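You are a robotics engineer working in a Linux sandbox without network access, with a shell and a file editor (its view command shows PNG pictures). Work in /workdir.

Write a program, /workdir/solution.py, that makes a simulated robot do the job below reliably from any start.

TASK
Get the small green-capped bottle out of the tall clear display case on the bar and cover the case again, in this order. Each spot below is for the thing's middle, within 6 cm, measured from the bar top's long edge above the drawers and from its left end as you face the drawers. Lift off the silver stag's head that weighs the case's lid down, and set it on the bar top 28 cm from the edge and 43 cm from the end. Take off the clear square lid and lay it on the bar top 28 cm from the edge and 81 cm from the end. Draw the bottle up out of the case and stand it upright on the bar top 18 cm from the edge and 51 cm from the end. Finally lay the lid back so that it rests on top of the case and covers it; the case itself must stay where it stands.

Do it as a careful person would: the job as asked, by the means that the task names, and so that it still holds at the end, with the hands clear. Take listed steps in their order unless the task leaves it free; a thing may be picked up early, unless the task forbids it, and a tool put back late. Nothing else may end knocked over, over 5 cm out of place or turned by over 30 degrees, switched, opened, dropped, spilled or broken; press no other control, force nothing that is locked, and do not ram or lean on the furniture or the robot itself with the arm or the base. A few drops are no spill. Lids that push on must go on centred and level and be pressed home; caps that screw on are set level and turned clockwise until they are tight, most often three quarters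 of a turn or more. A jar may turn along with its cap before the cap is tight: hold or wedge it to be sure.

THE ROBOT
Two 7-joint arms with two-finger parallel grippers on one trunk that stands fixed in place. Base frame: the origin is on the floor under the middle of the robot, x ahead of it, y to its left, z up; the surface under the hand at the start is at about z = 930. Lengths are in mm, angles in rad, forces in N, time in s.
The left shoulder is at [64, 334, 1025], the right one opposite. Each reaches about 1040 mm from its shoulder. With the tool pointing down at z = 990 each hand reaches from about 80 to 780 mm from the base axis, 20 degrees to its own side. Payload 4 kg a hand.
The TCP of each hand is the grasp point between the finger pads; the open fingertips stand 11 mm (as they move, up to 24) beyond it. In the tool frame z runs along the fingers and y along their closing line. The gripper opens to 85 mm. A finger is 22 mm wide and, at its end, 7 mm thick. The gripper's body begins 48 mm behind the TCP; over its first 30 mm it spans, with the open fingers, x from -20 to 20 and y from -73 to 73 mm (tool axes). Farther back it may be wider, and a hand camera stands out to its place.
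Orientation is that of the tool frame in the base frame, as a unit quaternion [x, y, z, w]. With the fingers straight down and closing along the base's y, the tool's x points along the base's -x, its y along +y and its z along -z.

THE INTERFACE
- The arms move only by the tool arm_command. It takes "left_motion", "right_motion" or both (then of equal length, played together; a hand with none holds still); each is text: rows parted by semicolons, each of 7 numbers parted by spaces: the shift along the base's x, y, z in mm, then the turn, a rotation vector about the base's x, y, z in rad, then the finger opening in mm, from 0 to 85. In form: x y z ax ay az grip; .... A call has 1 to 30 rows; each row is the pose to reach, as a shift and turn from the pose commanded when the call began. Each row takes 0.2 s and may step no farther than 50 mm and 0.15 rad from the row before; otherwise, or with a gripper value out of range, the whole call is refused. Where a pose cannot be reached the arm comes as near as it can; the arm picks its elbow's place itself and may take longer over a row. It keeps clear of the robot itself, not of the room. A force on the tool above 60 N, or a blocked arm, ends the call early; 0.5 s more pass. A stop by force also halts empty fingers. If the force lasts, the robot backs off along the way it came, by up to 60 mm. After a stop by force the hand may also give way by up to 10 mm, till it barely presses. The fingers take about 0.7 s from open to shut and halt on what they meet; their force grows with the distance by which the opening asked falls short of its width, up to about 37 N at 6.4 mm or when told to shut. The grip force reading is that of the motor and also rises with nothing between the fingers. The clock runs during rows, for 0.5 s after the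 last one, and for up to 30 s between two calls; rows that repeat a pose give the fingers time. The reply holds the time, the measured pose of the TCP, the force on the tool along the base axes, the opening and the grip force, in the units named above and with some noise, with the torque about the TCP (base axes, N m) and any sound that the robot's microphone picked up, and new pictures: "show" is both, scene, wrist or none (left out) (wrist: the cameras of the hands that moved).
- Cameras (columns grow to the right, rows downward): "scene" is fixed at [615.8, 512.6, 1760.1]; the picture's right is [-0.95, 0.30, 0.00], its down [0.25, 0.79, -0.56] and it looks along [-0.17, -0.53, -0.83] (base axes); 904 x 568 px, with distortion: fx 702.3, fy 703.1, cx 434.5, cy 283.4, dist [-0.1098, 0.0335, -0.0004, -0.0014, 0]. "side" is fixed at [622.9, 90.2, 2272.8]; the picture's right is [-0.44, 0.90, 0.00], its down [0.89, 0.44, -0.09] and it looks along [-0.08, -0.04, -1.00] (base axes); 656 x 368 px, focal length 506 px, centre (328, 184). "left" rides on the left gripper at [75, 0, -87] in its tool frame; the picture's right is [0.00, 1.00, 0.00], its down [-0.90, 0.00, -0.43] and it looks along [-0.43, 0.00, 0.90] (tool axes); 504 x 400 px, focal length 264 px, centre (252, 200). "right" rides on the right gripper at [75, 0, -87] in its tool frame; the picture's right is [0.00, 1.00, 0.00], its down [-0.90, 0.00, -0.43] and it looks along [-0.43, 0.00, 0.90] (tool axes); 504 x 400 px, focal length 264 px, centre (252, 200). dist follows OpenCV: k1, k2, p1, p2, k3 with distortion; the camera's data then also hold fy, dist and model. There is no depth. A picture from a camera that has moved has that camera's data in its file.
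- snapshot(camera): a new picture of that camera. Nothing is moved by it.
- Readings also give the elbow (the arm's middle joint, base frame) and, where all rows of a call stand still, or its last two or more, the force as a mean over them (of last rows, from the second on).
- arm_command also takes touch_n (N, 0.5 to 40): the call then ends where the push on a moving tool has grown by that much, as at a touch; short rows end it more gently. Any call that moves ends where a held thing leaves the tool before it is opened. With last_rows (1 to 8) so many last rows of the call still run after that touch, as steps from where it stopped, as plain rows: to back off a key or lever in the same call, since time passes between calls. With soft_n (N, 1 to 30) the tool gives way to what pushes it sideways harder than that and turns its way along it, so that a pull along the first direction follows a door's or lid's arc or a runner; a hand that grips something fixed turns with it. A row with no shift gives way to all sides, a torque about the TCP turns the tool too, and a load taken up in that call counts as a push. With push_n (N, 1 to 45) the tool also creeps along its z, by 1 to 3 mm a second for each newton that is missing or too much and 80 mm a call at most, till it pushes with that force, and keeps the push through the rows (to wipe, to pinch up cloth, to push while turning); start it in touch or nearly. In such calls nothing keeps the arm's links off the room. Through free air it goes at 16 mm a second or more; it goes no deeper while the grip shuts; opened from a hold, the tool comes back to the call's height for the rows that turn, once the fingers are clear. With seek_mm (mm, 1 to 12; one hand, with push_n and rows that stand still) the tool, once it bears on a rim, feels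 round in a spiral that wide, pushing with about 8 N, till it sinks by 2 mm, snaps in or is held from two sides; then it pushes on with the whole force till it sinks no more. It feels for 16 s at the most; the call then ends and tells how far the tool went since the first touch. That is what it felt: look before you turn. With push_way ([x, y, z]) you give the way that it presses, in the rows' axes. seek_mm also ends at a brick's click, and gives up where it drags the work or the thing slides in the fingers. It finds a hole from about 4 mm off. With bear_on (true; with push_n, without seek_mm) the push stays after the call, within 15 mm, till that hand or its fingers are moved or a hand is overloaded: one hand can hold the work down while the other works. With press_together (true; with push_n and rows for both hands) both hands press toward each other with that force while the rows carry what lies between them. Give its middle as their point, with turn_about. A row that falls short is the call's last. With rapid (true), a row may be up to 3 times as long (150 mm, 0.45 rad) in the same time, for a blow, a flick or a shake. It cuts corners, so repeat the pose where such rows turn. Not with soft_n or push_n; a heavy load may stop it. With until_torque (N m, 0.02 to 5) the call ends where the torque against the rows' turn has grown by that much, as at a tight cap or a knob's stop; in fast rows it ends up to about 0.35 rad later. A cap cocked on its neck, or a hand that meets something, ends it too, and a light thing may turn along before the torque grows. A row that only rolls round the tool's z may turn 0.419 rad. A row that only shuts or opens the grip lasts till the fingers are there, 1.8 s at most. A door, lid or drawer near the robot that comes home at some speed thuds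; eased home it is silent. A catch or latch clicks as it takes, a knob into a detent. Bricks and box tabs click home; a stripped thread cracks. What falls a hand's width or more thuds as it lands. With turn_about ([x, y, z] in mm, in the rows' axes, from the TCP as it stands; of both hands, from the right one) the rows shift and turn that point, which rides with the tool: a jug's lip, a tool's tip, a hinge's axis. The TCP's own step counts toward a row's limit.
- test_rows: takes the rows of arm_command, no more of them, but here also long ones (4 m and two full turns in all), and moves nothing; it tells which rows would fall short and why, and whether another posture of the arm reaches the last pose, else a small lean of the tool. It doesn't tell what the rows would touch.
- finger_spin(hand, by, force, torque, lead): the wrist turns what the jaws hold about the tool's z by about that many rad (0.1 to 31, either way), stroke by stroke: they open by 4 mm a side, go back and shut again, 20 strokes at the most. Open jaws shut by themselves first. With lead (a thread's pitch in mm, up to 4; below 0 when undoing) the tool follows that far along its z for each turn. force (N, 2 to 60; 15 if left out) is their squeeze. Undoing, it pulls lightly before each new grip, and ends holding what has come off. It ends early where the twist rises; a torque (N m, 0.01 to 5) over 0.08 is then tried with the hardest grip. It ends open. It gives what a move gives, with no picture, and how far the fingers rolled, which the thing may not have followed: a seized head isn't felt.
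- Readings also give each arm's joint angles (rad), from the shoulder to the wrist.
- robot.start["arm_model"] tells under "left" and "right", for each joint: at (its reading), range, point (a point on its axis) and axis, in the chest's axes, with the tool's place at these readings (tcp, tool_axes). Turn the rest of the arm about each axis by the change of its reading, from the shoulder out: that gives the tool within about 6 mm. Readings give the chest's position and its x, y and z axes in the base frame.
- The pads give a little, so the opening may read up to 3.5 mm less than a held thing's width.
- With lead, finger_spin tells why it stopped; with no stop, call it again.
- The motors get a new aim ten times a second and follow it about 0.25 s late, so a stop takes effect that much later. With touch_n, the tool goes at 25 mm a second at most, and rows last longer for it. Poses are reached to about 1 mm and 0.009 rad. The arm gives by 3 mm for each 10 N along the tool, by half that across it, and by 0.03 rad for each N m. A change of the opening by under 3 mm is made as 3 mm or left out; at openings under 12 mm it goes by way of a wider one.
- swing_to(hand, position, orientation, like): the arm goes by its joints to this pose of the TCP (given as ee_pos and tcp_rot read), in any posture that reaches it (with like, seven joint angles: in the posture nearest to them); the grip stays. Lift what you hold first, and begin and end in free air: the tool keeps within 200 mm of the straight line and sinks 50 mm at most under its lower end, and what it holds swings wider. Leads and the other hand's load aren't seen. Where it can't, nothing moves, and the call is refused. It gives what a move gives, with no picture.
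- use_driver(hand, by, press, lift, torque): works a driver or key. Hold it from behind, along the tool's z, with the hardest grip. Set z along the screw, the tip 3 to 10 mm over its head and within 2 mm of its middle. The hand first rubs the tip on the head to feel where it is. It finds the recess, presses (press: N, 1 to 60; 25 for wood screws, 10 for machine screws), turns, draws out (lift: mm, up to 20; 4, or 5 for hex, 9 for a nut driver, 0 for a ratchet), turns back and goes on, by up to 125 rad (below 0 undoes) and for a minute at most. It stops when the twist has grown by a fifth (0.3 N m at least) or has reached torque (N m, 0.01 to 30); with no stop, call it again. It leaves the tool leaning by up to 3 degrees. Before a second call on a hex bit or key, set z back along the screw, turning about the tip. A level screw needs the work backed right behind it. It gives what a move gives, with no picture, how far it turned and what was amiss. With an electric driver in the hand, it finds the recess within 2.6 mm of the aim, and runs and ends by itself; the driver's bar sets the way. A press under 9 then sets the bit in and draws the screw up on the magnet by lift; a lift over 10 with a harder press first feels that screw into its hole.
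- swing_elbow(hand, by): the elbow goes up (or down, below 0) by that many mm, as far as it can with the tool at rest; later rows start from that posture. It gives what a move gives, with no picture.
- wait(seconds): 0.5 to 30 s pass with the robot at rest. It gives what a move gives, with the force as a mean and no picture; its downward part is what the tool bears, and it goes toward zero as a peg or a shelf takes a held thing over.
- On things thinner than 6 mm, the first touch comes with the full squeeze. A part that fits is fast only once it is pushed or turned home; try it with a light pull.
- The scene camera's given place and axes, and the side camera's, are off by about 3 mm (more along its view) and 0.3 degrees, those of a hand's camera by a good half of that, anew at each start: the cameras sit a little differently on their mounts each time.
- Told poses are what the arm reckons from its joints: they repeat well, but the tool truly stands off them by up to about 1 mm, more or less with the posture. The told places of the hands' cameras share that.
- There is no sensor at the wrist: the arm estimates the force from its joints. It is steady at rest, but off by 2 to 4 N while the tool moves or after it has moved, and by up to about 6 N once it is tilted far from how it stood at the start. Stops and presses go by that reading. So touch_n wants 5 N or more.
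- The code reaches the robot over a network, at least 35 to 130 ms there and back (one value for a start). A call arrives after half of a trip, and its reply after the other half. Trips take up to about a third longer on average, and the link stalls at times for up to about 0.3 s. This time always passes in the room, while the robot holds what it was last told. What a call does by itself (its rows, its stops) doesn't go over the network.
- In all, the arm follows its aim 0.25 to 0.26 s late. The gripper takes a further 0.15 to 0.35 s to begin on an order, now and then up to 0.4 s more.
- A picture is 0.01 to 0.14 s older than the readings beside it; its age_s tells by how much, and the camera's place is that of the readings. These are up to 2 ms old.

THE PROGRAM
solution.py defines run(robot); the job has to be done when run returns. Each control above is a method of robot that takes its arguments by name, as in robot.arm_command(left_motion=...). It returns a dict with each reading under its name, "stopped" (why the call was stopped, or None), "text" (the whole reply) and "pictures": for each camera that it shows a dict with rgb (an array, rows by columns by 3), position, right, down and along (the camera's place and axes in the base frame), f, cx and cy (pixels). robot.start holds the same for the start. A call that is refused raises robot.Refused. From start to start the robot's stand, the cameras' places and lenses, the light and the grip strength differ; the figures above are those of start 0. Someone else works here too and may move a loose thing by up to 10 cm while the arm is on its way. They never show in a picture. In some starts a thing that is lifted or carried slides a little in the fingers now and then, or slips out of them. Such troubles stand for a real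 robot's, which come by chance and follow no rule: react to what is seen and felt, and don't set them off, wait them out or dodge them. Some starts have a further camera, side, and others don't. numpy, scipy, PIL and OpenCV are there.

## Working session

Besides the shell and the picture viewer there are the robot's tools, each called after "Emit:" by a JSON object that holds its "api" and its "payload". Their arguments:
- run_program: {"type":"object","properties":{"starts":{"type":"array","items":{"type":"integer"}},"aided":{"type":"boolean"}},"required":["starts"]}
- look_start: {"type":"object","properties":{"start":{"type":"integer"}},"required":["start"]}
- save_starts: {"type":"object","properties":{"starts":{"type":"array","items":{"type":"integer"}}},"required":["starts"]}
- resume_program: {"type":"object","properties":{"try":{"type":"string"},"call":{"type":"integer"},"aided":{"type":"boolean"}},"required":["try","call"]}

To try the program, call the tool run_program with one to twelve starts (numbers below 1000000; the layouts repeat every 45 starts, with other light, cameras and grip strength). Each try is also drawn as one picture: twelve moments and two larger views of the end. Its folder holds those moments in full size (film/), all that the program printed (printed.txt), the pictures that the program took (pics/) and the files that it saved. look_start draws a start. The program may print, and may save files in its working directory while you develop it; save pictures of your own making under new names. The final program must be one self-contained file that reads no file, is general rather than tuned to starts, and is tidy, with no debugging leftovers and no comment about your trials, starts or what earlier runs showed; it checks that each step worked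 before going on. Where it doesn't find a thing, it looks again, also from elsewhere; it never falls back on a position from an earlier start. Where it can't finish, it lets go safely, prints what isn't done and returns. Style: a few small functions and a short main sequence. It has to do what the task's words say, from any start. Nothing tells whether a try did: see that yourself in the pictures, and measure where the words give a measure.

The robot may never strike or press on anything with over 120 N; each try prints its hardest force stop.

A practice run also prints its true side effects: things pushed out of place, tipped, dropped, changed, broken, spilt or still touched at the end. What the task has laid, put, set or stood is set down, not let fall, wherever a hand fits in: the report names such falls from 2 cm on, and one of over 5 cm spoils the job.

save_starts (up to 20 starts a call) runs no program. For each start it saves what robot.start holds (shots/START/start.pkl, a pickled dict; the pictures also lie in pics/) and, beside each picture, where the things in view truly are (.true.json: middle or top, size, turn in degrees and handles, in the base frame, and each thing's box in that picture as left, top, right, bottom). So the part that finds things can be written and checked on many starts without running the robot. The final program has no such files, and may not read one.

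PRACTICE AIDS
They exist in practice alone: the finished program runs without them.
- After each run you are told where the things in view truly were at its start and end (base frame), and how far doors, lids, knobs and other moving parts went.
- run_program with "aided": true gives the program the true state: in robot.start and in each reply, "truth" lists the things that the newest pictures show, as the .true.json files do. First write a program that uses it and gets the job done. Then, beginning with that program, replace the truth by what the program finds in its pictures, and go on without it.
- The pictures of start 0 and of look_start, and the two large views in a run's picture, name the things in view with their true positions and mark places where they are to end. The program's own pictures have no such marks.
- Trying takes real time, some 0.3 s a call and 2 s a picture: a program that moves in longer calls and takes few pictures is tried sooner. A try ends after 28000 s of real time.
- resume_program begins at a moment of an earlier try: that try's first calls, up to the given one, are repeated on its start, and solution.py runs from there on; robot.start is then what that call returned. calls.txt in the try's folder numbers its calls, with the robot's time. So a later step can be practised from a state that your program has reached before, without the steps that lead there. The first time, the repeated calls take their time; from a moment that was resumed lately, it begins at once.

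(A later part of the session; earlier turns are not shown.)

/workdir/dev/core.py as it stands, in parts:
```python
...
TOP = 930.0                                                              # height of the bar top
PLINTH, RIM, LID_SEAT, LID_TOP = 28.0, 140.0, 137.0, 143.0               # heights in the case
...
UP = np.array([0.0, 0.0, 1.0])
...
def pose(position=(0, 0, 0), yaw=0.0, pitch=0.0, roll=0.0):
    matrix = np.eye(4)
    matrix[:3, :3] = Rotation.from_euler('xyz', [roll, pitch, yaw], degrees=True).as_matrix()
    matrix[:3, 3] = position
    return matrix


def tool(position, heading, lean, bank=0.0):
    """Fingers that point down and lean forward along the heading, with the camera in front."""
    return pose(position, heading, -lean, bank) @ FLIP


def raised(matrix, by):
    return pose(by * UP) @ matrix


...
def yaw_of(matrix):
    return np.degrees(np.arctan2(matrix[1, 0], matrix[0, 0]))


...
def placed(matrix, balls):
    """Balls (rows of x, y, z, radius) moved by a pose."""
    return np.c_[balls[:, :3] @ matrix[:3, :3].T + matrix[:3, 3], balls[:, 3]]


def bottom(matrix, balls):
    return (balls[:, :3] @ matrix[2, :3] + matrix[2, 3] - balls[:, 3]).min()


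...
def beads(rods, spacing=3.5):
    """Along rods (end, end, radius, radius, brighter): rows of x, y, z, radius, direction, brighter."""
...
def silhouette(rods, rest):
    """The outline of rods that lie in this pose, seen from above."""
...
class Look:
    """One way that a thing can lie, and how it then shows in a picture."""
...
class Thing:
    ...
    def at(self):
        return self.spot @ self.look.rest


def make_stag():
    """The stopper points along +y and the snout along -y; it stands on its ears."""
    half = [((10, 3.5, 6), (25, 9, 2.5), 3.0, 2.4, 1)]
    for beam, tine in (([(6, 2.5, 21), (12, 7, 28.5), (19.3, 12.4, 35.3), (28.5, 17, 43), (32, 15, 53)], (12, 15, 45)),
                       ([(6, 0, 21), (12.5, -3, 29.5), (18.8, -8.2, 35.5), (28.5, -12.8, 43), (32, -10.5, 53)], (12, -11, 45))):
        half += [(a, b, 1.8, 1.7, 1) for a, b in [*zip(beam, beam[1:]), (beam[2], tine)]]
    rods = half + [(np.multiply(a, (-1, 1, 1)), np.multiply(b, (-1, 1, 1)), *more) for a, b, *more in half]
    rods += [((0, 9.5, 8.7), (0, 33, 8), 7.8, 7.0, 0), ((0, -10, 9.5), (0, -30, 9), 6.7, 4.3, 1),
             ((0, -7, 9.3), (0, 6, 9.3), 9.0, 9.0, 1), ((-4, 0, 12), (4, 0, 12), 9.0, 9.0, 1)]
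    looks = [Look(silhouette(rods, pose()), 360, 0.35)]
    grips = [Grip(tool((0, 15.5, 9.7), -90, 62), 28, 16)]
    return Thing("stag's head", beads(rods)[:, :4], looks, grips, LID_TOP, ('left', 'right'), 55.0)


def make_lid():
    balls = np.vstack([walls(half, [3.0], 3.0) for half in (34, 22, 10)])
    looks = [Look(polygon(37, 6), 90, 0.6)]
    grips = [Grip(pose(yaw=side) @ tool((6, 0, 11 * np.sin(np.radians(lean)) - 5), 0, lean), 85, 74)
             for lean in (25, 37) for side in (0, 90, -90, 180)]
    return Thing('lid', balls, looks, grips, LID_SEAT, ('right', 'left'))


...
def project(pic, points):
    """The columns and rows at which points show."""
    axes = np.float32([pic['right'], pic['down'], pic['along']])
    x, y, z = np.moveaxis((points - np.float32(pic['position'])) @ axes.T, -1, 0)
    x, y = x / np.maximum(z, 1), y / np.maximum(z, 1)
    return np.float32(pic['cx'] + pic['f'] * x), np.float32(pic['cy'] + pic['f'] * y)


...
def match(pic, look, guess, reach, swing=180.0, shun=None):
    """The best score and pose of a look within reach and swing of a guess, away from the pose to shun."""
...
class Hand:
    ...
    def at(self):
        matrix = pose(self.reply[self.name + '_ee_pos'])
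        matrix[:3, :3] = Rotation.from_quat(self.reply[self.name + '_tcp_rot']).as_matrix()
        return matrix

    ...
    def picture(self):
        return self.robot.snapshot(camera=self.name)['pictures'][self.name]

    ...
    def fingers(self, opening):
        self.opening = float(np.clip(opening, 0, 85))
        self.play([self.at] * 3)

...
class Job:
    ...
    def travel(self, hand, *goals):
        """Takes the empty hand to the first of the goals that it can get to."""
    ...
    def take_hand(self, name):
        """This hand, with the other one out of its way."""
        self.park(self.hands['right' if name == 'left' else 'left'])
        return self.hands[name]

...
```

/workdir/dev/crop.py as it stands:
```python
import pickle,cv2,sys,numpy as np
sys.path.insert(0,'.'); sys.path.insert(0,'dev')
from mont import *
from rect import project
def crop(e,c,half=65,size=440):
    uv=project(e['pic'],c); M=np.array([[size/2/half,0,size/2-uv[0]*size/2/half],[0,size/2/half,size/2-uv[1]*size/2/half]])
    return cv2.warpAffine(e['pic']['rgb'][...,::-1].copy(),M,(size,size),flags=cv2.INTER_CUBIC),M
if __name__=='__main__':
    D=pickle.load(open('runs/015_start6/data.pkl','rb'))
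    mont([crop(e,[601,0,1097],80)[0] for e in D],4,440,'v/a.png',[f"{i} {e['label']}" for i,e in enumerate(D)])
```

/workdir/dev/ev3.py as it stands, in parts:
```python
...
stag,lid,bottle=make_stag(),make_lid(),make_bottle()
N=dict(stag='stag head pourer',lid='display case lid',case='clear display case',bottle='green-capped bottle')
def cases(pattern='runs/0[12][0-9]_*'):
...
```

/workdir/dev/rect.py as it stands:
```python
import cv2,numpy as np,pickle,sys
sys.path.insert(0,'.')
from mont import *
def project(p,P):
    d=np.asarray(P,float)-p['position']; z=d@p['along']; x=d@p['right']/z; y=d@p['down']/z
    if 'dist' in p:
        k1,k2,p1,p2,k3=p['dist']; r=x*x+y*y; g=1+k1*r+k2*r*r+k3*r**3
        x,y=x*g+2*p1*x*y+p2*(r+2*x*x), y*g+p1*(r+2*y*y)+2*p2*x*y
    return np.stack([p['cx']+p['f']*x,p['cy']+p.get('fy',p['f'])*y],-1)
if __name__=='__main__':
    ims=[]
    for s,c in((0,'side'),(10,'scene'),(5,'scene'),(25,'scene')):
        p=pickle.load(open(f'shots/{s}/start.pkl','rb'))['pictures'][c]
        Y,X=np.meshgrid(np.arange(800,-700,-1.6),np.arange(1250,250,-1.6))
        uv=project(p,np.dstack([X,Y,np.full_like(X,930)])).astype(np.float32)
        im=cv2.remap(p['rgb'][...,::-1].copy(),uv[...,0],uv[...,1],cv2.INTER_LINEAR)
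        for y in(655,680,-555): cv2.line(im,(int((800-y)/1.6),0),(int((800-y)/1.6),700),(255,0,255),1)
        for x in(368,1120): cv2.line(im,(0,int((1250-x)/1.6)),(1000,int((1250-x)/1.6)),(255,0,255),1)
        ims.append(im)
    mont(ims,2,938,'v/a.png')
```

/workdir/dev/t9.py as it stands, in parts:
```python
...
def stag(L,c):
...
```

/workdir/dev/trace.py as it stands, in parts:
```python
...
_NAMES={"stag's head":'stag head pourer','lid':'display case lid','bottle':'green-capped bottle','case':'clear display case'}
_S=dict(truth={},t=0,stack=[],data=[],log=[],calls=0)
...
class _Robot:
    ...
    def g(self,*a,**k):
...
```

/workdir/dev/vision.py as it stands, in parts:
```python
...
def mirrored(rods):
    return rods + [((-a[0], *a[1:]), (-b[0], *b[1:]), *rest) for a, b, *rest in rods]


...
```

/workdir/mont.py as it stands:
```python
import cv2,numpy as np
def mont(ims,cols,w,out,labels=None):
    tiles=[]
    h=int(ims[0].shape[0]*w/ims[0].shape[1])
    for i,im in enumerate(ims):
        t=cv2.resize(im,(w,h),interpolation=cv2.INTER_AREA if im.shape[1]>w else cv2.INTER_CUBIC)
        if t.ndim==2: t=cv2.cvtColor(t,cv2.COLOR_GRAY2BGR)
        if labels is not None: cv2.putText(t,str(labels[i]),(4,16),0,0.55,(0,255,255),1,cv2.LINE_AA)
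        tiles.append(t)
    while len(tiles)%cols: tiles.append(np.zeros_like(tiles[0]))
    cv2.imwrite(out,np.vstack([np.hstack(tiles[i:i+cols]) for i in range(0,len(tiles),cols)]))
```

View /workdir/v/a.png

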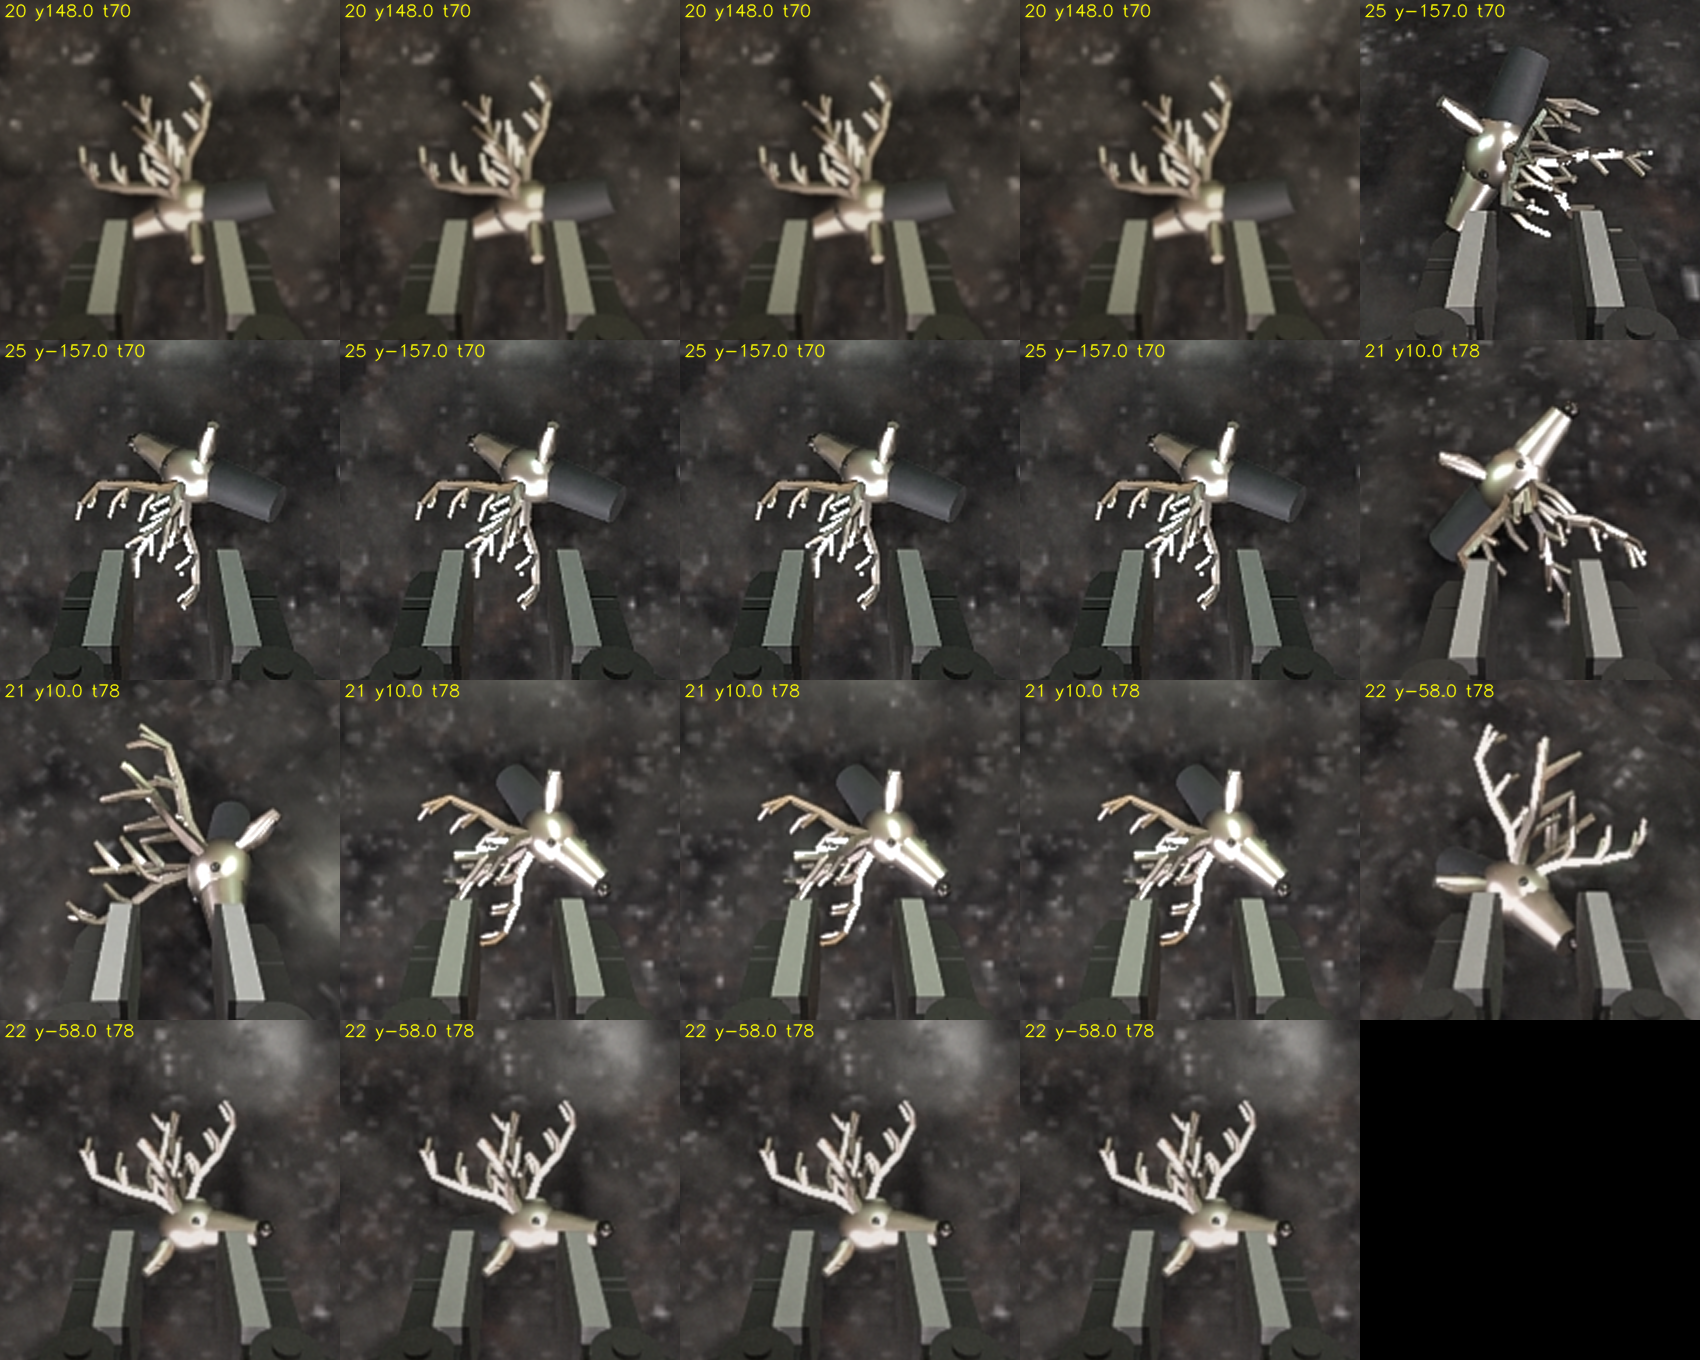

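```bash
cd /workdir && for n in 20 25 22; do grep -A12 "pic 6" runs/021_start$n/log.txt | cut -c1-210 | head -12; echo; done
cat > /tmp/c.py <<'EOF'
import sys,pickle
sys.path.insert(0,'dev'); sys.path.insert(0,'.')
from mont import mont
from crop import crop
import core
from core import *
np.set_printoptions(precision=2,suppress=True,linewidth=200)
src=open('dev/core.py').read(); ns=dict(core.__dict__); exec(src[src.index('def make_stag'):src.index('def make_lid')].replace('    looks = [','    return rods\n    looks = ['),ns); rods=ns['make_stag']()
balls=beads(rods)[:,:4]
def resting(balls, down):
    m=np.eye(4); m[:3,:3]=Rotation.align_vectors([-UP],[down])[0].as_matrix(); return raised(m,-bottom(m,balls))
downs=[(0,0,-1),(.79,-.54,-.31),(-.79,-.54,-.31),(.75,.63,-.2),(-.75,.63,-.2),(0,-.92,.39),(0,.94,.35),(0,0.001,1)]
rests=[resting(balls,d) for d in downs]; looks=[Look(silhouette(rods,r),360,0.35,rest=r) for r in rests]
def overlay(pic,outline,p,c):
    P=outline[:,:3]@p[:3,:3].T+p[:3,3]; im,M=crop(dict(pic=pic),c,85,400); u,v=project(pic,P)
    for a,b,sg in zip(u,v,outline[:,6]): cv2.circle(im,(int(round(a*M[0,0]+M[0,2])),int(round(b*M[0,0]+M[1,2]))),1,(0,0,255) if sg>0 else (255,255,0),-1)
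    return im
if __name__=='__main__':
  ims=[];lab=[]
  for n in (20,25,21,22):
    for e in [e for e in pickle.load(open(f'runs/021_start{n}/data.pkl','rb')) if 'dropped stag' in e['label']]:
        t=e['truth']['stag head pourer']; F=[match(e['pic'],l,pose((*t['centre'][:2],TOP)),35) for l in looks]
        k=int(np.argmax([f[0] for f in F])); at=F[k][1]@rests[k]; print(n,np.array([f[0] for f in F]),k,(at@[0,1,26,1])[:3]-t['centre'],'%.1f'%yaw_of(at),t['yaw'])
        ims.append(overlay(e['pic'],looks[k].outline,F[k][1],t['centre'])); lab.append(f"{n} look {k}")
  mont(ims,4,400,'v/a.png',lab)
EOF
cp /tmp/c.py dev/tipped.py; python3 dev/tipped.py
```

```text
  52.8    pic 6
  57.3    l [ 700.9  387.4 1043.4] f [-0.3  1.2 -0.6] w 18.0 gf 0.0  | [730. 387. 955.] y148 t70
  57.3    pic 7
  57.3    test: left hand would fall short: row 4, 5 (row 4: joint 4 at its end (1 is at the shoulder); short by 9.0 mm and 0.227 rad; no clear posture reaches the last pose from here; i
  57.3 find lid
  60.1    l [ 399.6  340.3 1190.4] f [-0.9 -0.2 -1.1] w 18.0 gf 0.1  
  63.3    r [ 620.9   50.6 1162.2] f [ 1.1 -1.1 -1.1] w 85.2 gf 0.1  
  63.3    pic 8
  63.3      match n48 r40 z930 -> 0.53 [623.6  22.8] y-0.0 (0.0s)
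  63.3      match n48 r30 z930 -> 0.82 [649.5  49.7] y0.1 (0.0s)
  63.3      match n48 r30 z1067 -> 0.96 [649.7  48.1] y-0.6 (0.0s)
  63.3   notice lid True [ 649.7   48.1 1067. ] y-0.6 look 0 | true [ 650.   49. 1070.] y0 t0

  49.9    pic 6
  54.0    l [ 622.6  196.  1044. ] f [1.7 1.  2. ] w 18.5 gf 0.0  | [651. 195. 955.] y-157 t70
  54.0    pic 7
  58.4    l [651.2 249.3 991.3] f [-1.7  0.8  4. ] w 18.5 gf 0.1  | [651. 195. 955.] y-157 t70
  58.4    pic 8
  58.4 find lid
  62.4    l [ 399.4  340.1 1190. ] f [-0.5 -0.7  1.2] w 18.5 gf 0.0  
  65.6    r [ 620.6   46.3 1162.2] f [ 0.6 -0.9  1.6] w 85.3 gf 0.0  
  65.6    pic 9
  65.6      match n48 r40 z930 -> 0.50 [677.4  16.7] y-1.8 (0.0s)
  65.6      match n48 r30 z930 -> 0.77 [651.6  45.7] y-1.2 (0.0s)
  65.6      match n48 r30 z1067 -> 0.95 [651.8  44.3] y-1.5 (0.0s)

  52.1    pic 6
  56.3    l [ 693.5  332.2 1047.4] f [ 2.  -1.4 -3.9] w 18.3 gf 0.2  | [723. 332. 959.] y-58 t78
  56.3    pic 7
  56.3    test: left hand would fall short: row 4, 5 (row 4: joint 4 at its end (1 is at the shoulder); short by 4.0 mm and 0.105 rad; no clear posture reaches the last pose from here; i
  59.6    l [ 688.8  298.1 1004.6] f [ 3.8  2.4 -0.5] w 18.3 gf 0.0  | [723. 332. 959.] y-58 t78
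  59.6    pic 8
  59.6 find lid
  63.3    l [ 399.4  339.4 1190. ] f [ 3.3  1.4 -1.8] w 18.3 gf 0.1  
  66.5    r [ 571.1  -51.3 1162.4] f [ 0.4  1.  -0.4] w 85.2 gf 0.1  
  66.5    pic 9
  66.5      match n48 r40 z930 -> 0.34 [624.1 -14.3] y-4.1 (0.0s)
  66.5      match n48 r30 z930 -> 0.84 [600.2 -48.5] y0.3 (0.0s)

20 [0.31 0.32 0.32 0.36 0.32 0.34 0.32 0.34] 3 [ 2.82 -1.19  5.35] -53.4 148.0
25 [0.37 0.45 0.34 0.44 0.39 0.35 0.31 0.38] 1 [ 2.36 -0.24  1.08] -154.3 -157.0
25 [0.39 0.37 0.39 0.43 0.41 0.36 0.36 0.4 ] 3 [12.26  8.56  5.35] 7.2 -157.0
21 [0.36 0.52 0.36 0.37 0.53 0.34 0.36 0.39] 4 [ 0.28 -1.59  1.35] 11.5 10.0
21 [0.37 0.38 0.31 0.38 0.41 0.43 0.36 0.47] 7 [ 5.21 -3.76 -2.15] 153.2 10.0
21 [0.49 0.45 0.37 0.36 0.43 0.42 0.48 0.4 ] 0 [ 8.08 -5.9  -3.21] 33.0 10.0
22 [0.34 0.42 0.46 0.42 0.4  0.42 0.41 0.33] 2 [ 0.61 -1.09 -2.92] 126.3 -58.0
22 [0.39 0.35 0.49 0.43 0.45 0.4  0.37 0.42] 2 [ 2.25  0.01 -2.92] 128.9 -58.0
```

View /workdir/v/a.png

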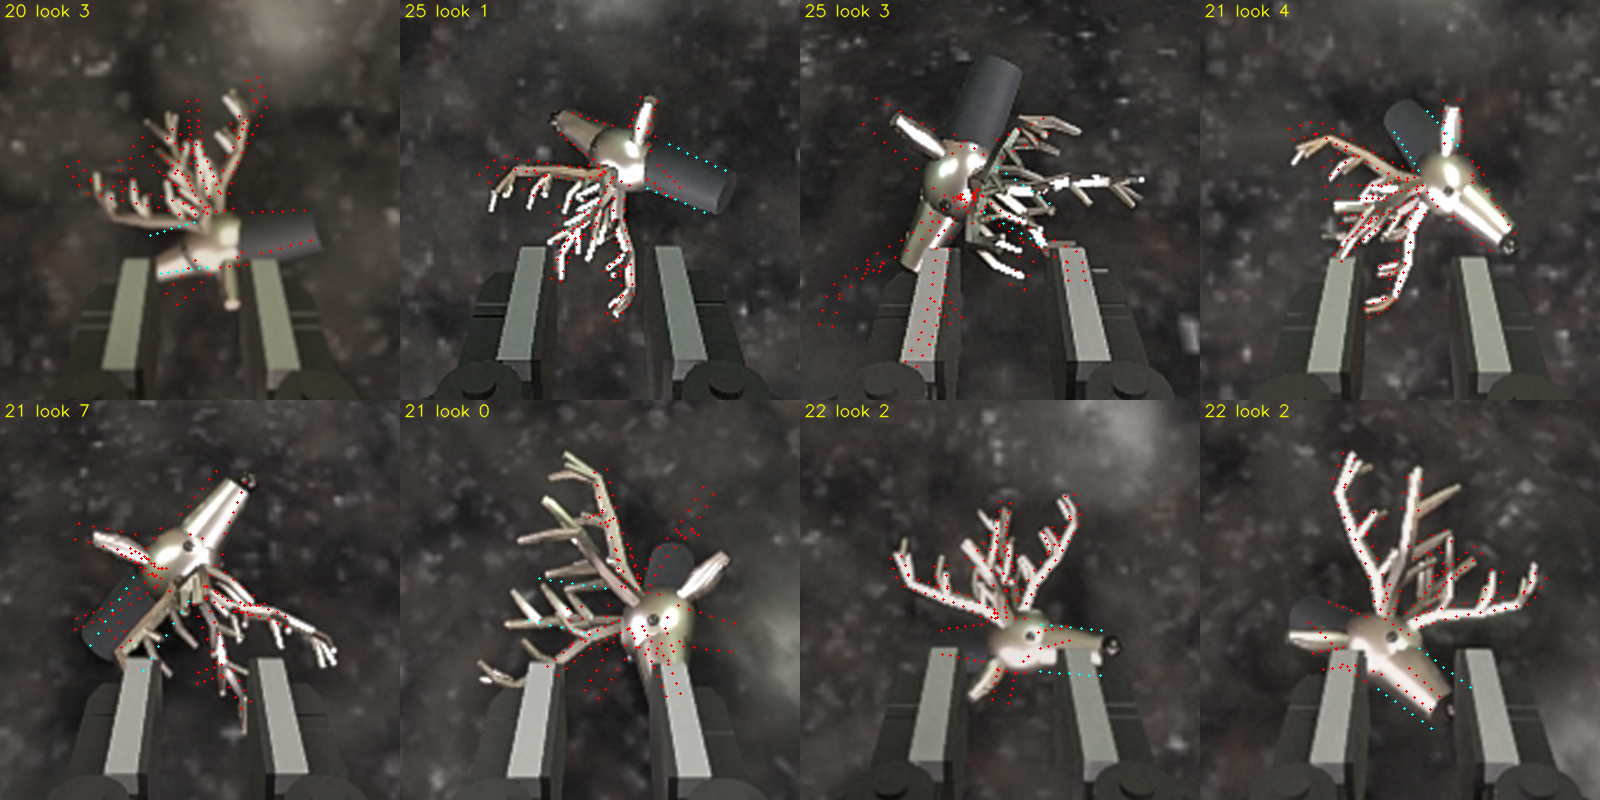

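```bash
cd /workdir && for n in 20 21 22 25 28 29 30 32; do echo $n $(grep wait runs/021_start$n/calls.txt | awk '{print $1}'); done
cat > dev/views.py <<'EOF'

def run(robot):
    r=_Robot(robot); job=Job(r)
    try:
        r.snapshot(camera='scene'); c=np.array(_S['truth'][_NAMES["stag's head"]]['centre']); k=_S['truth'][_NAMES['case']]
        job.case=pose((*k['centre'][:2],TOP)); job.lid.spot=raised(job.case,LID_SEAT); job.stag.spot=pose((*c[:2],TOP))
        job.hands['left'].fingers(85); _S['stack']=['views']
        for name in ('left','right'):
            hand=job.take_hand(name)
            if name=='right' and c[1]>220: break
            for h in (-135,-90,-45,0,45,90):
                for lean in (5,25,50,72):
                    for d in (165,200):
                        if job.travel(hand,tool(c,h,lean)@pose((0.43*d-75+8,0,87-0.9*d))): hand.picture(); break
    except Exception: print(_tb.format_exc()[-200:])
    print(len(_S['data']))
    open('log.txt','w').write('\n'.join(_S['log'])+'\n'); _pickle.dump(_S['data'],open('data.pkl','wb'))
EOF
cat dev/core.py dev/trace.py dev/views.py > solution.py; python3 -c "import solution"
```

```text
20 35 56 74
21 35 61 79
22 35 59
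25 35 58 76
28 35 52
29 35 52
30 35 52
32 35 52
```

Emit:
{"api": "resume_program", "payload": {"try": "021_start32", "call": 35, "aided": true}}

```text
start 32: the program ran to its end; ended at 127 s after 96 calls; force stops 0; side effects: stag pourer was dropped, not set down; picture: runs/022_start32/film.png
truly, at the start (base frame, mm): stag head pourer middle [602.0, -51.0, 1099.0], turned 0.0 degrees; bar top top [697.0, -50.0, 930.0], turned -90.0 degrees; display case lid middle [600.0, -50.0, 1070.0], turned 0.0 degrees; clear display case middle [600.0, -50.0, 1000.0], turned 0.0 degrees
truly, at the end (base frame, mm): stag head pourer middle [632.0, 54.0, 956.0], turned -41.0 degrees; bar top top [697.0, -50.0, 930.0], turned -90.0 degrees; display case lid middle [605.0, -55.0, 1070.0], turned -4.0 degrees; clear display case middle [604.0, -54.0, 1000.0], turned -4.0 degrees; ice cube middle [861.0, 3.0, 1020.0], turned -155.0 degrees; ice cube middle [881.0, 12.0, 1035.0], turned -52.0 degrees; mixing glass middle [881.0, 13.0, 1005.0], turned -90.0 degrees; ice cube middle [890.0, -7.0, 1019.0], turned -63.0 degrees; bar spoon middle [918.0, -186.0, 938.0], turned 174.0 degrees; footed glass middle [918.0, 298.0, 988.0], turned -90.0 degrees; julep strainer middle [929.0, -245.0, 941.0], turned -94.0 degrees
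truly, parts that move: right bar cupboard drawer slides from 0 (shut) to 455 (open) mm: 0 at the start, 0 to 0 on the way, 0 at the end; top left bar cupboard drawer slides from 0 (shut) to 455 (open) mm: 0 at the start, 0 to 0 on the way, 0 at the end; second left bar cupboard drawer slides from 0 (shut) to 455 (open) mm: 0 at the start, 0 to 0 on the way, 0 at the end
19
```

Emit:
{"api": "resume_program", "payload": {"try": "021_start25", "call": 35, "aided": true}}

```text
start 25: the program ran to its end; ended at 105 s after 104 calls; force stops 0; side effects: stag pourer tipped; stag pourer was dropped, not set down; picture: runs/023_start25/film.png
truly, at the start (base frame, mm): stag head pourer middle [652.0, 49.0, 1099.0], turned 0.0 degrees; bar top top [748.0, 50.0, 930.0], turned -90.0 degrees; display case lid middle [650.0, 50.0, 1070.0], turned 0.0 degrees; clear display case middle [650.0, 50.0, 1000.0], turned 0.0 degrees
truly, at the end (base frame, mm): stag head pourer middle [651.0, 195.0, 955.0], turned -157.0 degrees; bar top top [748.0, 50.0, 930.0], turned -90.0 degrees; display case lid middle [650.0, 45.0, 1070.0], turned -1.0 degrees; clear display case middle [650.0, 46.0, 1000.0], turned -1.0 degrees; ice cube middle [911.0, 103.0, 1020.0], turned -155.0 degrees; ice cube middle [931.0, 112.0, 1035.0], turned -52.0 degrees; mixing glass middle [931.0, 113.0, 1005.0], turned -90.0 degrees; ice cube middle [940.0, 93.0, 1019.0], turned -63.0 degrees; footed glass middle [968.0, 398.0, 988.0], turned -90.0 degrees
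truly, parts that move: top left bar cupboard drawer slides from 0 (shut) to 455 (open) mm: 0 at the start, 0 to 0 on the way, 0 at the end; second left bar cupboard drawer slides from 0 (shut) to 455 (open) mm: 0 at the start, 0 to 0 on the way, 0 at the end
21
```

Emit:
{"api": "resume_program", "payload": {"try": "021_start21", "call": 35, "aided": true}}

```text
start 21: the program ran to its end; ended at 146 s after 131 calls; force stops 0; side effects: stag pourer tipped; stag pourer was dropped, not set down; picture: runs/024_start21/film.png
truly, at the start (base frame, mm): stag head pourer middle [602.0, -1.0, 1099.0], turned 0.0 degrees; bar top top [697.0, 0.0, 930.0], turned -90.0 degrees; display case lid middle [600.0, 0.0, 1070.0], turned 0.0 degrees; clear display case middle [600.0, 0.0, 1000.0], turned 0.0 degrees
truly, at the end (base frame, mm): stag head pourer middle [519.0, 179.0, 959.0], turned 10.0 degrees; bar top top [697.0, 0.0, 930.0], turned -90.0 degrees; display case lid middle [600.0, 0.0, 1070.0], turned 0.0 degrees; clear display case middle [600.0, 0.0, 1000.0], turned 0.0 degrees; ice cube middle [861.0, 53.0, 1020.0], turned -155.0 degrees; ice cube middle [881.0, 62.0, 1035.0], turned -52.0 degrees; mixing glass middle [881.0, 63.0, 1005.0], turned -90.0 degrees; ice cube middle [890.0, 43.0, 1019.0], turned -63.0 degrees
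truly, parts that move: top left bar cupboard drawer slides from 0 (shut) to 455 (open) mm: 0 at the start, 0 to 0 on the way, 0 at the end; right bar cupboard drawer slides from 0 (shut) to 455 (open) mm: 0 at the start, 0 to 0 on the way, 0 at the end; second left bar cupboard drawer slides from 0 (shut) to 455 (open) mm: 0 at the start, 0 to 0 on the way, 0 at the end
33
```

```bash
cd /workdir && ls runs | tail -4 && cat > /tmp/c.py <<'EOF'
import sys,pickle,numpy as np
sys.path.insert(0,'dev'); sys.path.insert(0,'.')
from mont import mont
from crop import crop
np.set_printoptions(precision=1,suppress=True,linewidth=200)
D=pickle.load(open('runs/022_start32/data.pkl','rb')); ims=[];lab=[]
for i,e in enumerate(D):
    k=e['truth']['clear display case']; print(i,e['hand'],k['centre'],k['yaw'],np.array(e['pic']['position']),np.array(e['pic']['along'])*10)
    if i: t=e['truth']['stag head pourer']; ims.append(crop(e,t['centre'],85,290)[0]); lab.append(i)
mont(ims,6,290,'v/a.png',lab)
EOF
python3 /tmp/c.py
```

```text
021_start33
022_start32
023_start25
024_start21
0 scene [601.0, -53.0, 1000.0] -3.0 [ 899.4  284.3 1700.6] [-5.3 -3.9 -7.5]
1 left [601.0, -53.0, 1000.0] -3.0 [ 585.8    6.4 1111.1] [ 2.4  2.5 -9.4]
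2 left [601.0, -53.0, 1000.0] -3.0 [ 631.   -11.8 1111.9] [ 0.   3.5 -9.4]
3 left [601.0, -53.0, 1000.0] -3.0 [ 631.1   43.5 1124. ] [  0.    0.1 -10. ]
4 left [601.0, -53.0, 1000.0] -3.0 [ 631.7  116.8 1111.7] [-0.  -4.2 -9.1]
5 left [601.0, -53.0, 1000.0] -3.0 [ 631.9  170.6 1076.3] [-0.  -7.2 -6.9]
6 left [601.0, -53.0, 1000.0] -3.0 [ 678.6    8.1 1111.4] [-2.5  2.5 -9.4]
7 left [601.0, -53.0, 1000.0] -3.0 [ 638.1   45.7 1124.2] [ -0.1   0.1 -10. ]
8 left [601.0, -53.0, 1000.0] -3.0 [ 586.2   98.2 1111.5] [ 2.9 -2.9 -9.1]
9 left [601.0, -53.0, 1000.0] -3.0 [ 550.4  136.4 1077.1] [ 5.1 -5.1 -6.9]
10 left [601.0, -53.0, 1000.0] -3.0 [ 709.7   53.5 1144.9] [-3.5  0.  -9.4]
11 left [601.0, -53.0, 1000.0] -3.0 [ 640.1   54.3 1159. ] [ -0.1  -0.  -10. ]
12 left [604.0, -54.0, 1000.0] -4.0 [ 567.8   53.1 1112.4] [ 4.1  0.  -9.1]
13 left [604.0, -54.0, 1000.0] -4.0 [ 515.3   53.1 1076.5] [ 7.3  0.1 -6.9]
14 left [604.0, -54.0, 1000.0] -4.0 [ 677.6  100.  1112.2] [-2.4 -2.5 -9.4]
15 left [604.0, -54.0, 1000.0] -4.0 [ 631.6  119.7 1110.9] [ 0.  -3.5 -9.4]
16 right [604.0, -54.0, 1000.0] -4.0 [ 531.3  154.2 1101.2] [ 5.1 -5.1 -6.9]
17 right [604.0, -54.0, 1000.0] -4.0 [ 515.2   54.3 1076.1] [ 7.3  0.  -6.9]
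18 right [604.0, -54.0, 1000.0] -4.0 [ 633.5   62.5 1160.2] [ -0.  -0. -10.]
```

View /workdir/v/a.png

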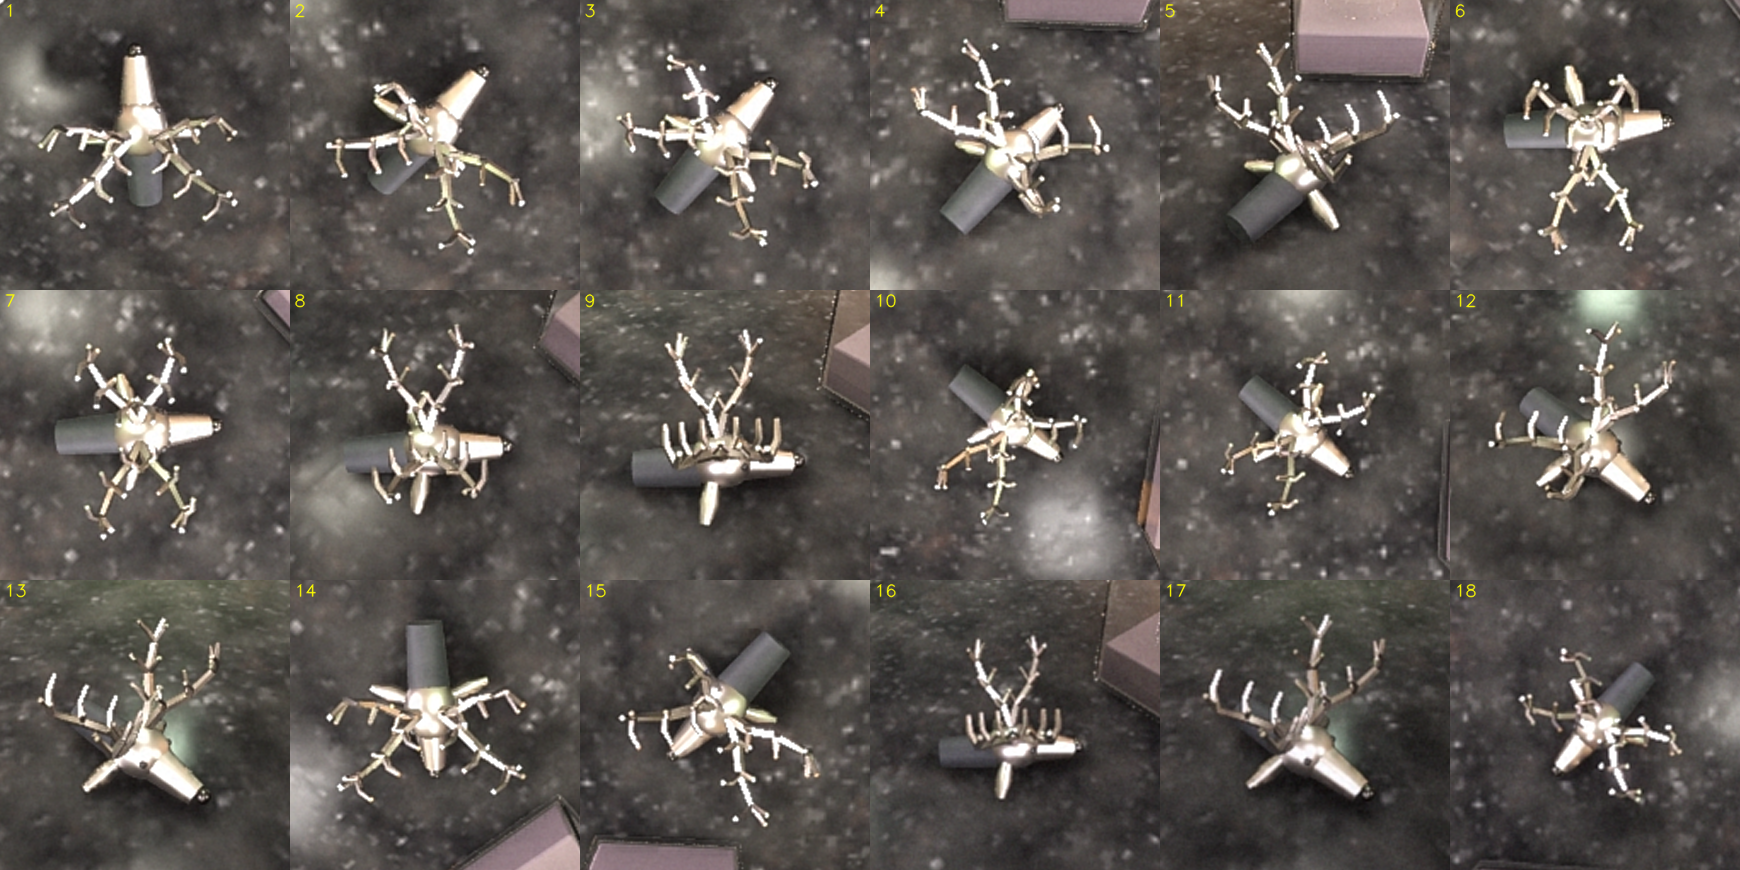

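```bash
cd /workdir && cat > dev/carve.py <<'EOF'
import sys,pickle,numpy as np
sys.path.insert(0,'dev'); sys.path.insert(0,'.')
from core import *
from mont import mont
D=[e for e in pickle.load(open('runs/022_start32/data.pkl','rb'))[1:] if e['hand']=='left']
xs=np.arange(-40,40.1,0.8); ys=np.arange(-40,40.1,0.8); zs=np.arange(0,62,0.8)
G=np.stack(np.meshgrid(xs,ys,zs,indexing='ij'),-1).reshape(-1,3).astype('f4')
def vol(at,G):
    P=(G@at[:3,:3].T+at[:3,3]).astype('f4'); V=[]
    for e in D:
        u,v=project(e['pic'],P); g=np.float32(e['pic']['rgb']).mean(2)
        V.append(g[np.clip(np.round(v),0,399).astype(int),np.clip(np.round(u),0,503).astype(int)])
    return np.percentile(V,15,axis=0)
at=pose((632,54,930),-41); V=vol(at,G).reshape(len(xs),len(ys),len(zs))
def show(A,h,v,lab):
    im=np.uint8(np.clip((A.T[::-1]-60)*2.2,0,255)); k=7; im=cv2.cvtColor(cv2.resize(im,None,fx=k,fy=k,interpolation=cv2.INTER_CUBIC),cv2.COLOR_GRAY2BGR)
    for t in range(-40,61,10):
        a=int((t-h[0])/0.8*k+k/2); b=int((v[-1]-t)/0.8*k+k/2)
        cv2.line(im,(a,0),(a,im.shape[0]),(90,60,0),1); cv2.line(im,(0,b),(im.shape[1],b),(90,60,0),1); cv2.putText(im,str(t),(a+2,12),0,0.4,(0,255,255)); cv2.putText(im,str(t),(2,b-2),0,0.4,(0,255,255))
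    cv2.putText(im,lab,(300,30),0,0.6,(0,255,0)); return im
a=show(V[:,ys>3].max(1),xs,zs,'x-z rear'); b=show(V[:,ys<=3].max(1),xs,zs,'x-z front'); c=show(V[xs>0].max(0),ys,zs,'y-z'); d=show(V[:,:,zs>22].max(2),xs,ys,'x-y high')
d=d[100:100+a.shape[0]]
cv2.imwrite('v/a.png',np.vstack([np.hstack([a,b]),np.hstack([c,d])]))
EOF
python3 dev/carve.py
```

```text
(no output)
```

View /workdir/v/a.png

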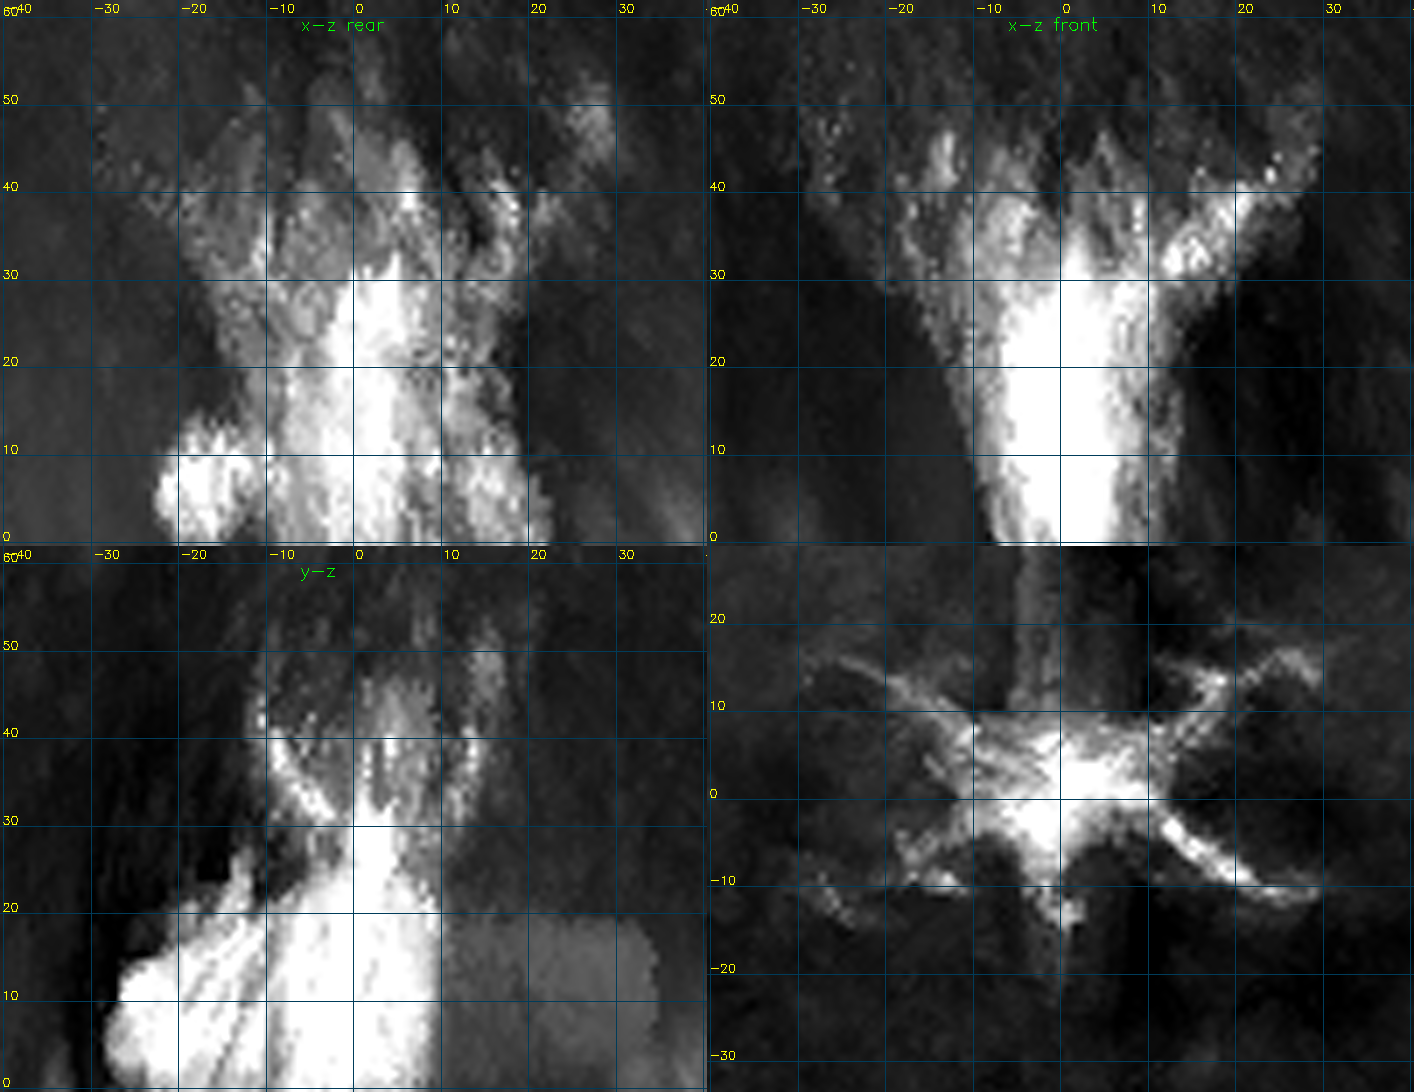

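```bash
cd /workdir && cat > dev/fit2.py <<'EOF'
import sys,pickle,numpy as np,time
sys.path.insert(0,'dev'); sys.path.insert(0,'.')
from core import *
from mont import mont
np.set_printoptions(precision=1,suppress=True,linewidth=200)
def resting(balls, down):
    m=np.eye(4); m[:3,:3]=Rotation.align_vectors([-UP],[down])[0].as_matrix(); return raised(m,-bottom(m,balls))
P0=dict(B=[(4,1,20),(12,5,29),(19,10.3,35.4),(28.5,15,43),(32,13,53)],T=[(6,8,39),(13,13,46),(23,18,53)],r=[1.8,1.3],pitch=[0],
        ear=[10,1.5,6,25,7,2.5,2.8],head=[-2.5,10.5,10.3],snout=[-12,9.5,6.7,-29,9,4.3])
keys=list(P0); shapes=[np.shape(P0[k]) for k in keys]; m0=np.concatenate([np.ravel(P0[k]) for k in keys]).astype(float)
def unpack(m):
    d={};i=0
    for k,s in zip(keys,shapes): n=int(np.prod(s)); d[k]=m[i:i+n].reshape(s); i+=n
    return d
def line(a,b,ra,rb,n): t=np.linspace(0,1,n)[:,None]; return np.r_[a,ra]*(1-t)+np.r_[b,rb]*t
def model(m):
    d=unpack(m); B=d['B']; q=np.vstack([line(B[i],B[i+1],d['r'][0],d['r'][0],7) for i in range(3)]+[line(B[3],B[4],d['r'][1],d['r'][1],7)]+[line(B[i+1],d['T'][i],d['r'][1],d['r'][1],8) for i in range(3)])
    q=np.vstack([q*(a,b,1,1) for a in(1,-1) for b in(1,-1)]); q=placed(pose((0,0,20),roll=d['pitch'][0])@pose((0,0,-20)),q)
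    e=line(d['ear'][:3],d['ear'][3:6],d['ear'][6],d['ear'][6]*0.8,9); s=d['snout']
    return np.vstack([q,e,e*(-1,1,1,1),[(0,*d['head'])],line((0,*s[:2]),(0,*s[3:5]),s[2],s[5],9)])
def silver(rgb):
    g=np.log(np.float32(rgb).mean(2)+10); return np.clip((g-np.median(g)-0.25)/0.5,0,1)
views=[]; sets=[('022_start32',(0,0,-1),-41),('023_start25',(.79,-.54,-.31),-157),('024_start21',(-.75,.63,-.2),10)]; poses=[]; cams={}
for si,(run,down,yaw) in enumerate(sets):
    D=pickle.load(open(f'runs/{run}/data.pkl','rb'))[1:]; c=np.array(D[0]['truth']['stag head pourer']['centre'])
    R=resting(model(m0),down); R=pose(yaw=yaw-yaw_of(R))@R; R[:3,3]+=c-(R@[0,-1,26,1])[:3]; poses.append(R)
    for e in D:
        pic=e['pic']; u,v=project(pic,np.float32([c])); o=(int(u[0])-75,int(v[0])-75)
        if min(o)<0 or o[1]+150>400: continue
        views.append(dict(si=si,pic=pic,o=o,S=silver(pic['rgb'])[o[1]:o[1]+150,o[0]:o[0]+150],cam=cams.setdefault((si,e['hand']),len(cams))))
print(len(views),'views',len(cams),'cams')
nm=len(m0); x0=np.r_[m0,np.zeros(18),np.zeros(3*len(cams))]
def posed(x,si):
    d=x[nm+6*si:nm+6*si+6]; M=poses[si].copy(); M[:3,:3]=Rotation.from_rotvec(np.radians(d[3:])).as_matrix()@M[:3,:3]; M[:3,3]+=d[:3]; return M
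def draw(x,w,balls):
    pic=dict(w['pic']); d=x[nm+18+3*w['cam']:][:3]; pic['position']=np.array(pic['position'])+d[0]*np.array(pic['right'])+d[1]*np.array(pic['down'])+d[2]*np.array(pic['along'])
    b=placed(posed(x,w['si']),balls); u,v=project(pic,b[:,:3]); r=b[:,3]*pic['f']/((b[:,:3]-pic['position'])@pic['along'])
    K=4; im=np.zeros((150*K,150*K),np.uint8)
    for a,c,rr in zip(np.int32(((u-w['o'][0]+.5)*K-.5)*16),np.int32(((v-w['o'][1]+.5)*K-.5)*16),np.int32(np.abs(r)*K*16)): cv2.circle(im,(int(a),int(c)),int(rr),255,-1,8,4)
    return np.float32(cv2.resize(im,(150,150),interpolation=cv2.INTER_AREA))/255
def resid(x,blur):
    balls=model(x[:nm]); return np.concatenate([cv2.GaussianBlur(0.85*draw(x,w,balls)-w['S'],(0,0),blur)[::2,::2].ravel() for w in views])
if __name__=='__main__':
    x=x0.copy(); prior=np.r_[np.full(nm,0.3),np.full(18,0.3),np.full(3*len(cams),1.0)]; prior[nm:nm+6]=[0.3,0.3,30,30,30,0.3]
    for it,blur in enumerate((3,3,3,2,2,2,1.5,1.5,1,1,1,1)):
        r=resid(x,blur); free=np.arange(nm if it<2 else 0,len(x)); J=np.float32([(resid(x+0.4*np.eye(len(x))[i],blur)-resid(x-0.4*np.eye(len(x))[i],blur))/0.8 for i in free])
        H=J@J.T+np.diag(prior[free]**2); x[free]-=1.3*np.linalg.solve(H+0.5*np.eye(len(free)),J@r+prior[free]**2*(x-x0)[free]); print(it,blur,'%.1f'%(r@r),flush=True)
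    pickle.dump(x,open('dev/fit2.pkl','wb'))
    for k,v in unpack(x[:nm]).items(): print(k,v.tolist() and np.round(v,1).tolist())
    for si in range(3): M=posed(x,si); print('down',np.round(-M[2,:3],3).tolist(),'origin',M[:3,3],'yaw %.1f'%yaw_of(M),'bottom %.1f'%bottom(M,model(x[:nm])))
    print(x[nm+18:].reshape(-1,3))
    balls=model(x[:nm]); ims=[np.uint8(255*np.dstack([w['S'],w['S']*.5+.5*draw(x,w,balls),draw(x,w,balls)])) for w in views[::3]][:24]; mont(ims,6,290,'v/a.png')
EOF
time python3 dev/fit2.py
```

```text
70 views 6 cams
0 3 8795.7
1 3 6647.0
2 3 5951.7
3 2 6720.6
4 2 6480.7
5 2 6444.1
6 1.5 7606.9
7 1.5 7575.0
8 1 9359.6
9 1 9319.7
10 1 9314.7
11 1 9308.4
B [[5.9, 1.5, 22.4], [11.1, 3.7, 28.3], [18.2, 10.4, 34.3], [26.9, 14.3, 42.4], [29.9, 11.9, 50.6]]
T [[4.9, 6.0, 38.4], [12.2, 12.9, 44.4], [21.7, 17.4, 52.6]]
r [1.6, 1.2]
pitch [-0.6]
ear [9.3, 3.0, 8.7, 21.8, 6.0, 3.7, 2.6]
head [-1.8, 12.8, 9.3]
snout [-9.3, 10.9, 6.2, -25.8, 8.6, 4.2]
down [-0.0, -0.0, -1.0] origin [632.4  55.1 930. ] yaw -40.7 bottom 931.6
down [0.836, -0.44, -0.327] origin [671.4 180.2 948. ] yaw -157.1 bottom 931.5
down [-0.802, 0.559, -0.211] origin [532.3 155.1 953.5] yaw 10.8 bottom 931.1
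[[ 1.8  1.  -1.9]
 [ 0.4  1.6 -1.3]
 [-0.4  1.6  0.5]
 [-2.1  0.9  0.3]
 [-0.8 -1.2 -0.1]
 [ 2.1  1.2  0.9]]
real	1m38.910s
user	1m37.584s
sys	0m1.640s
```

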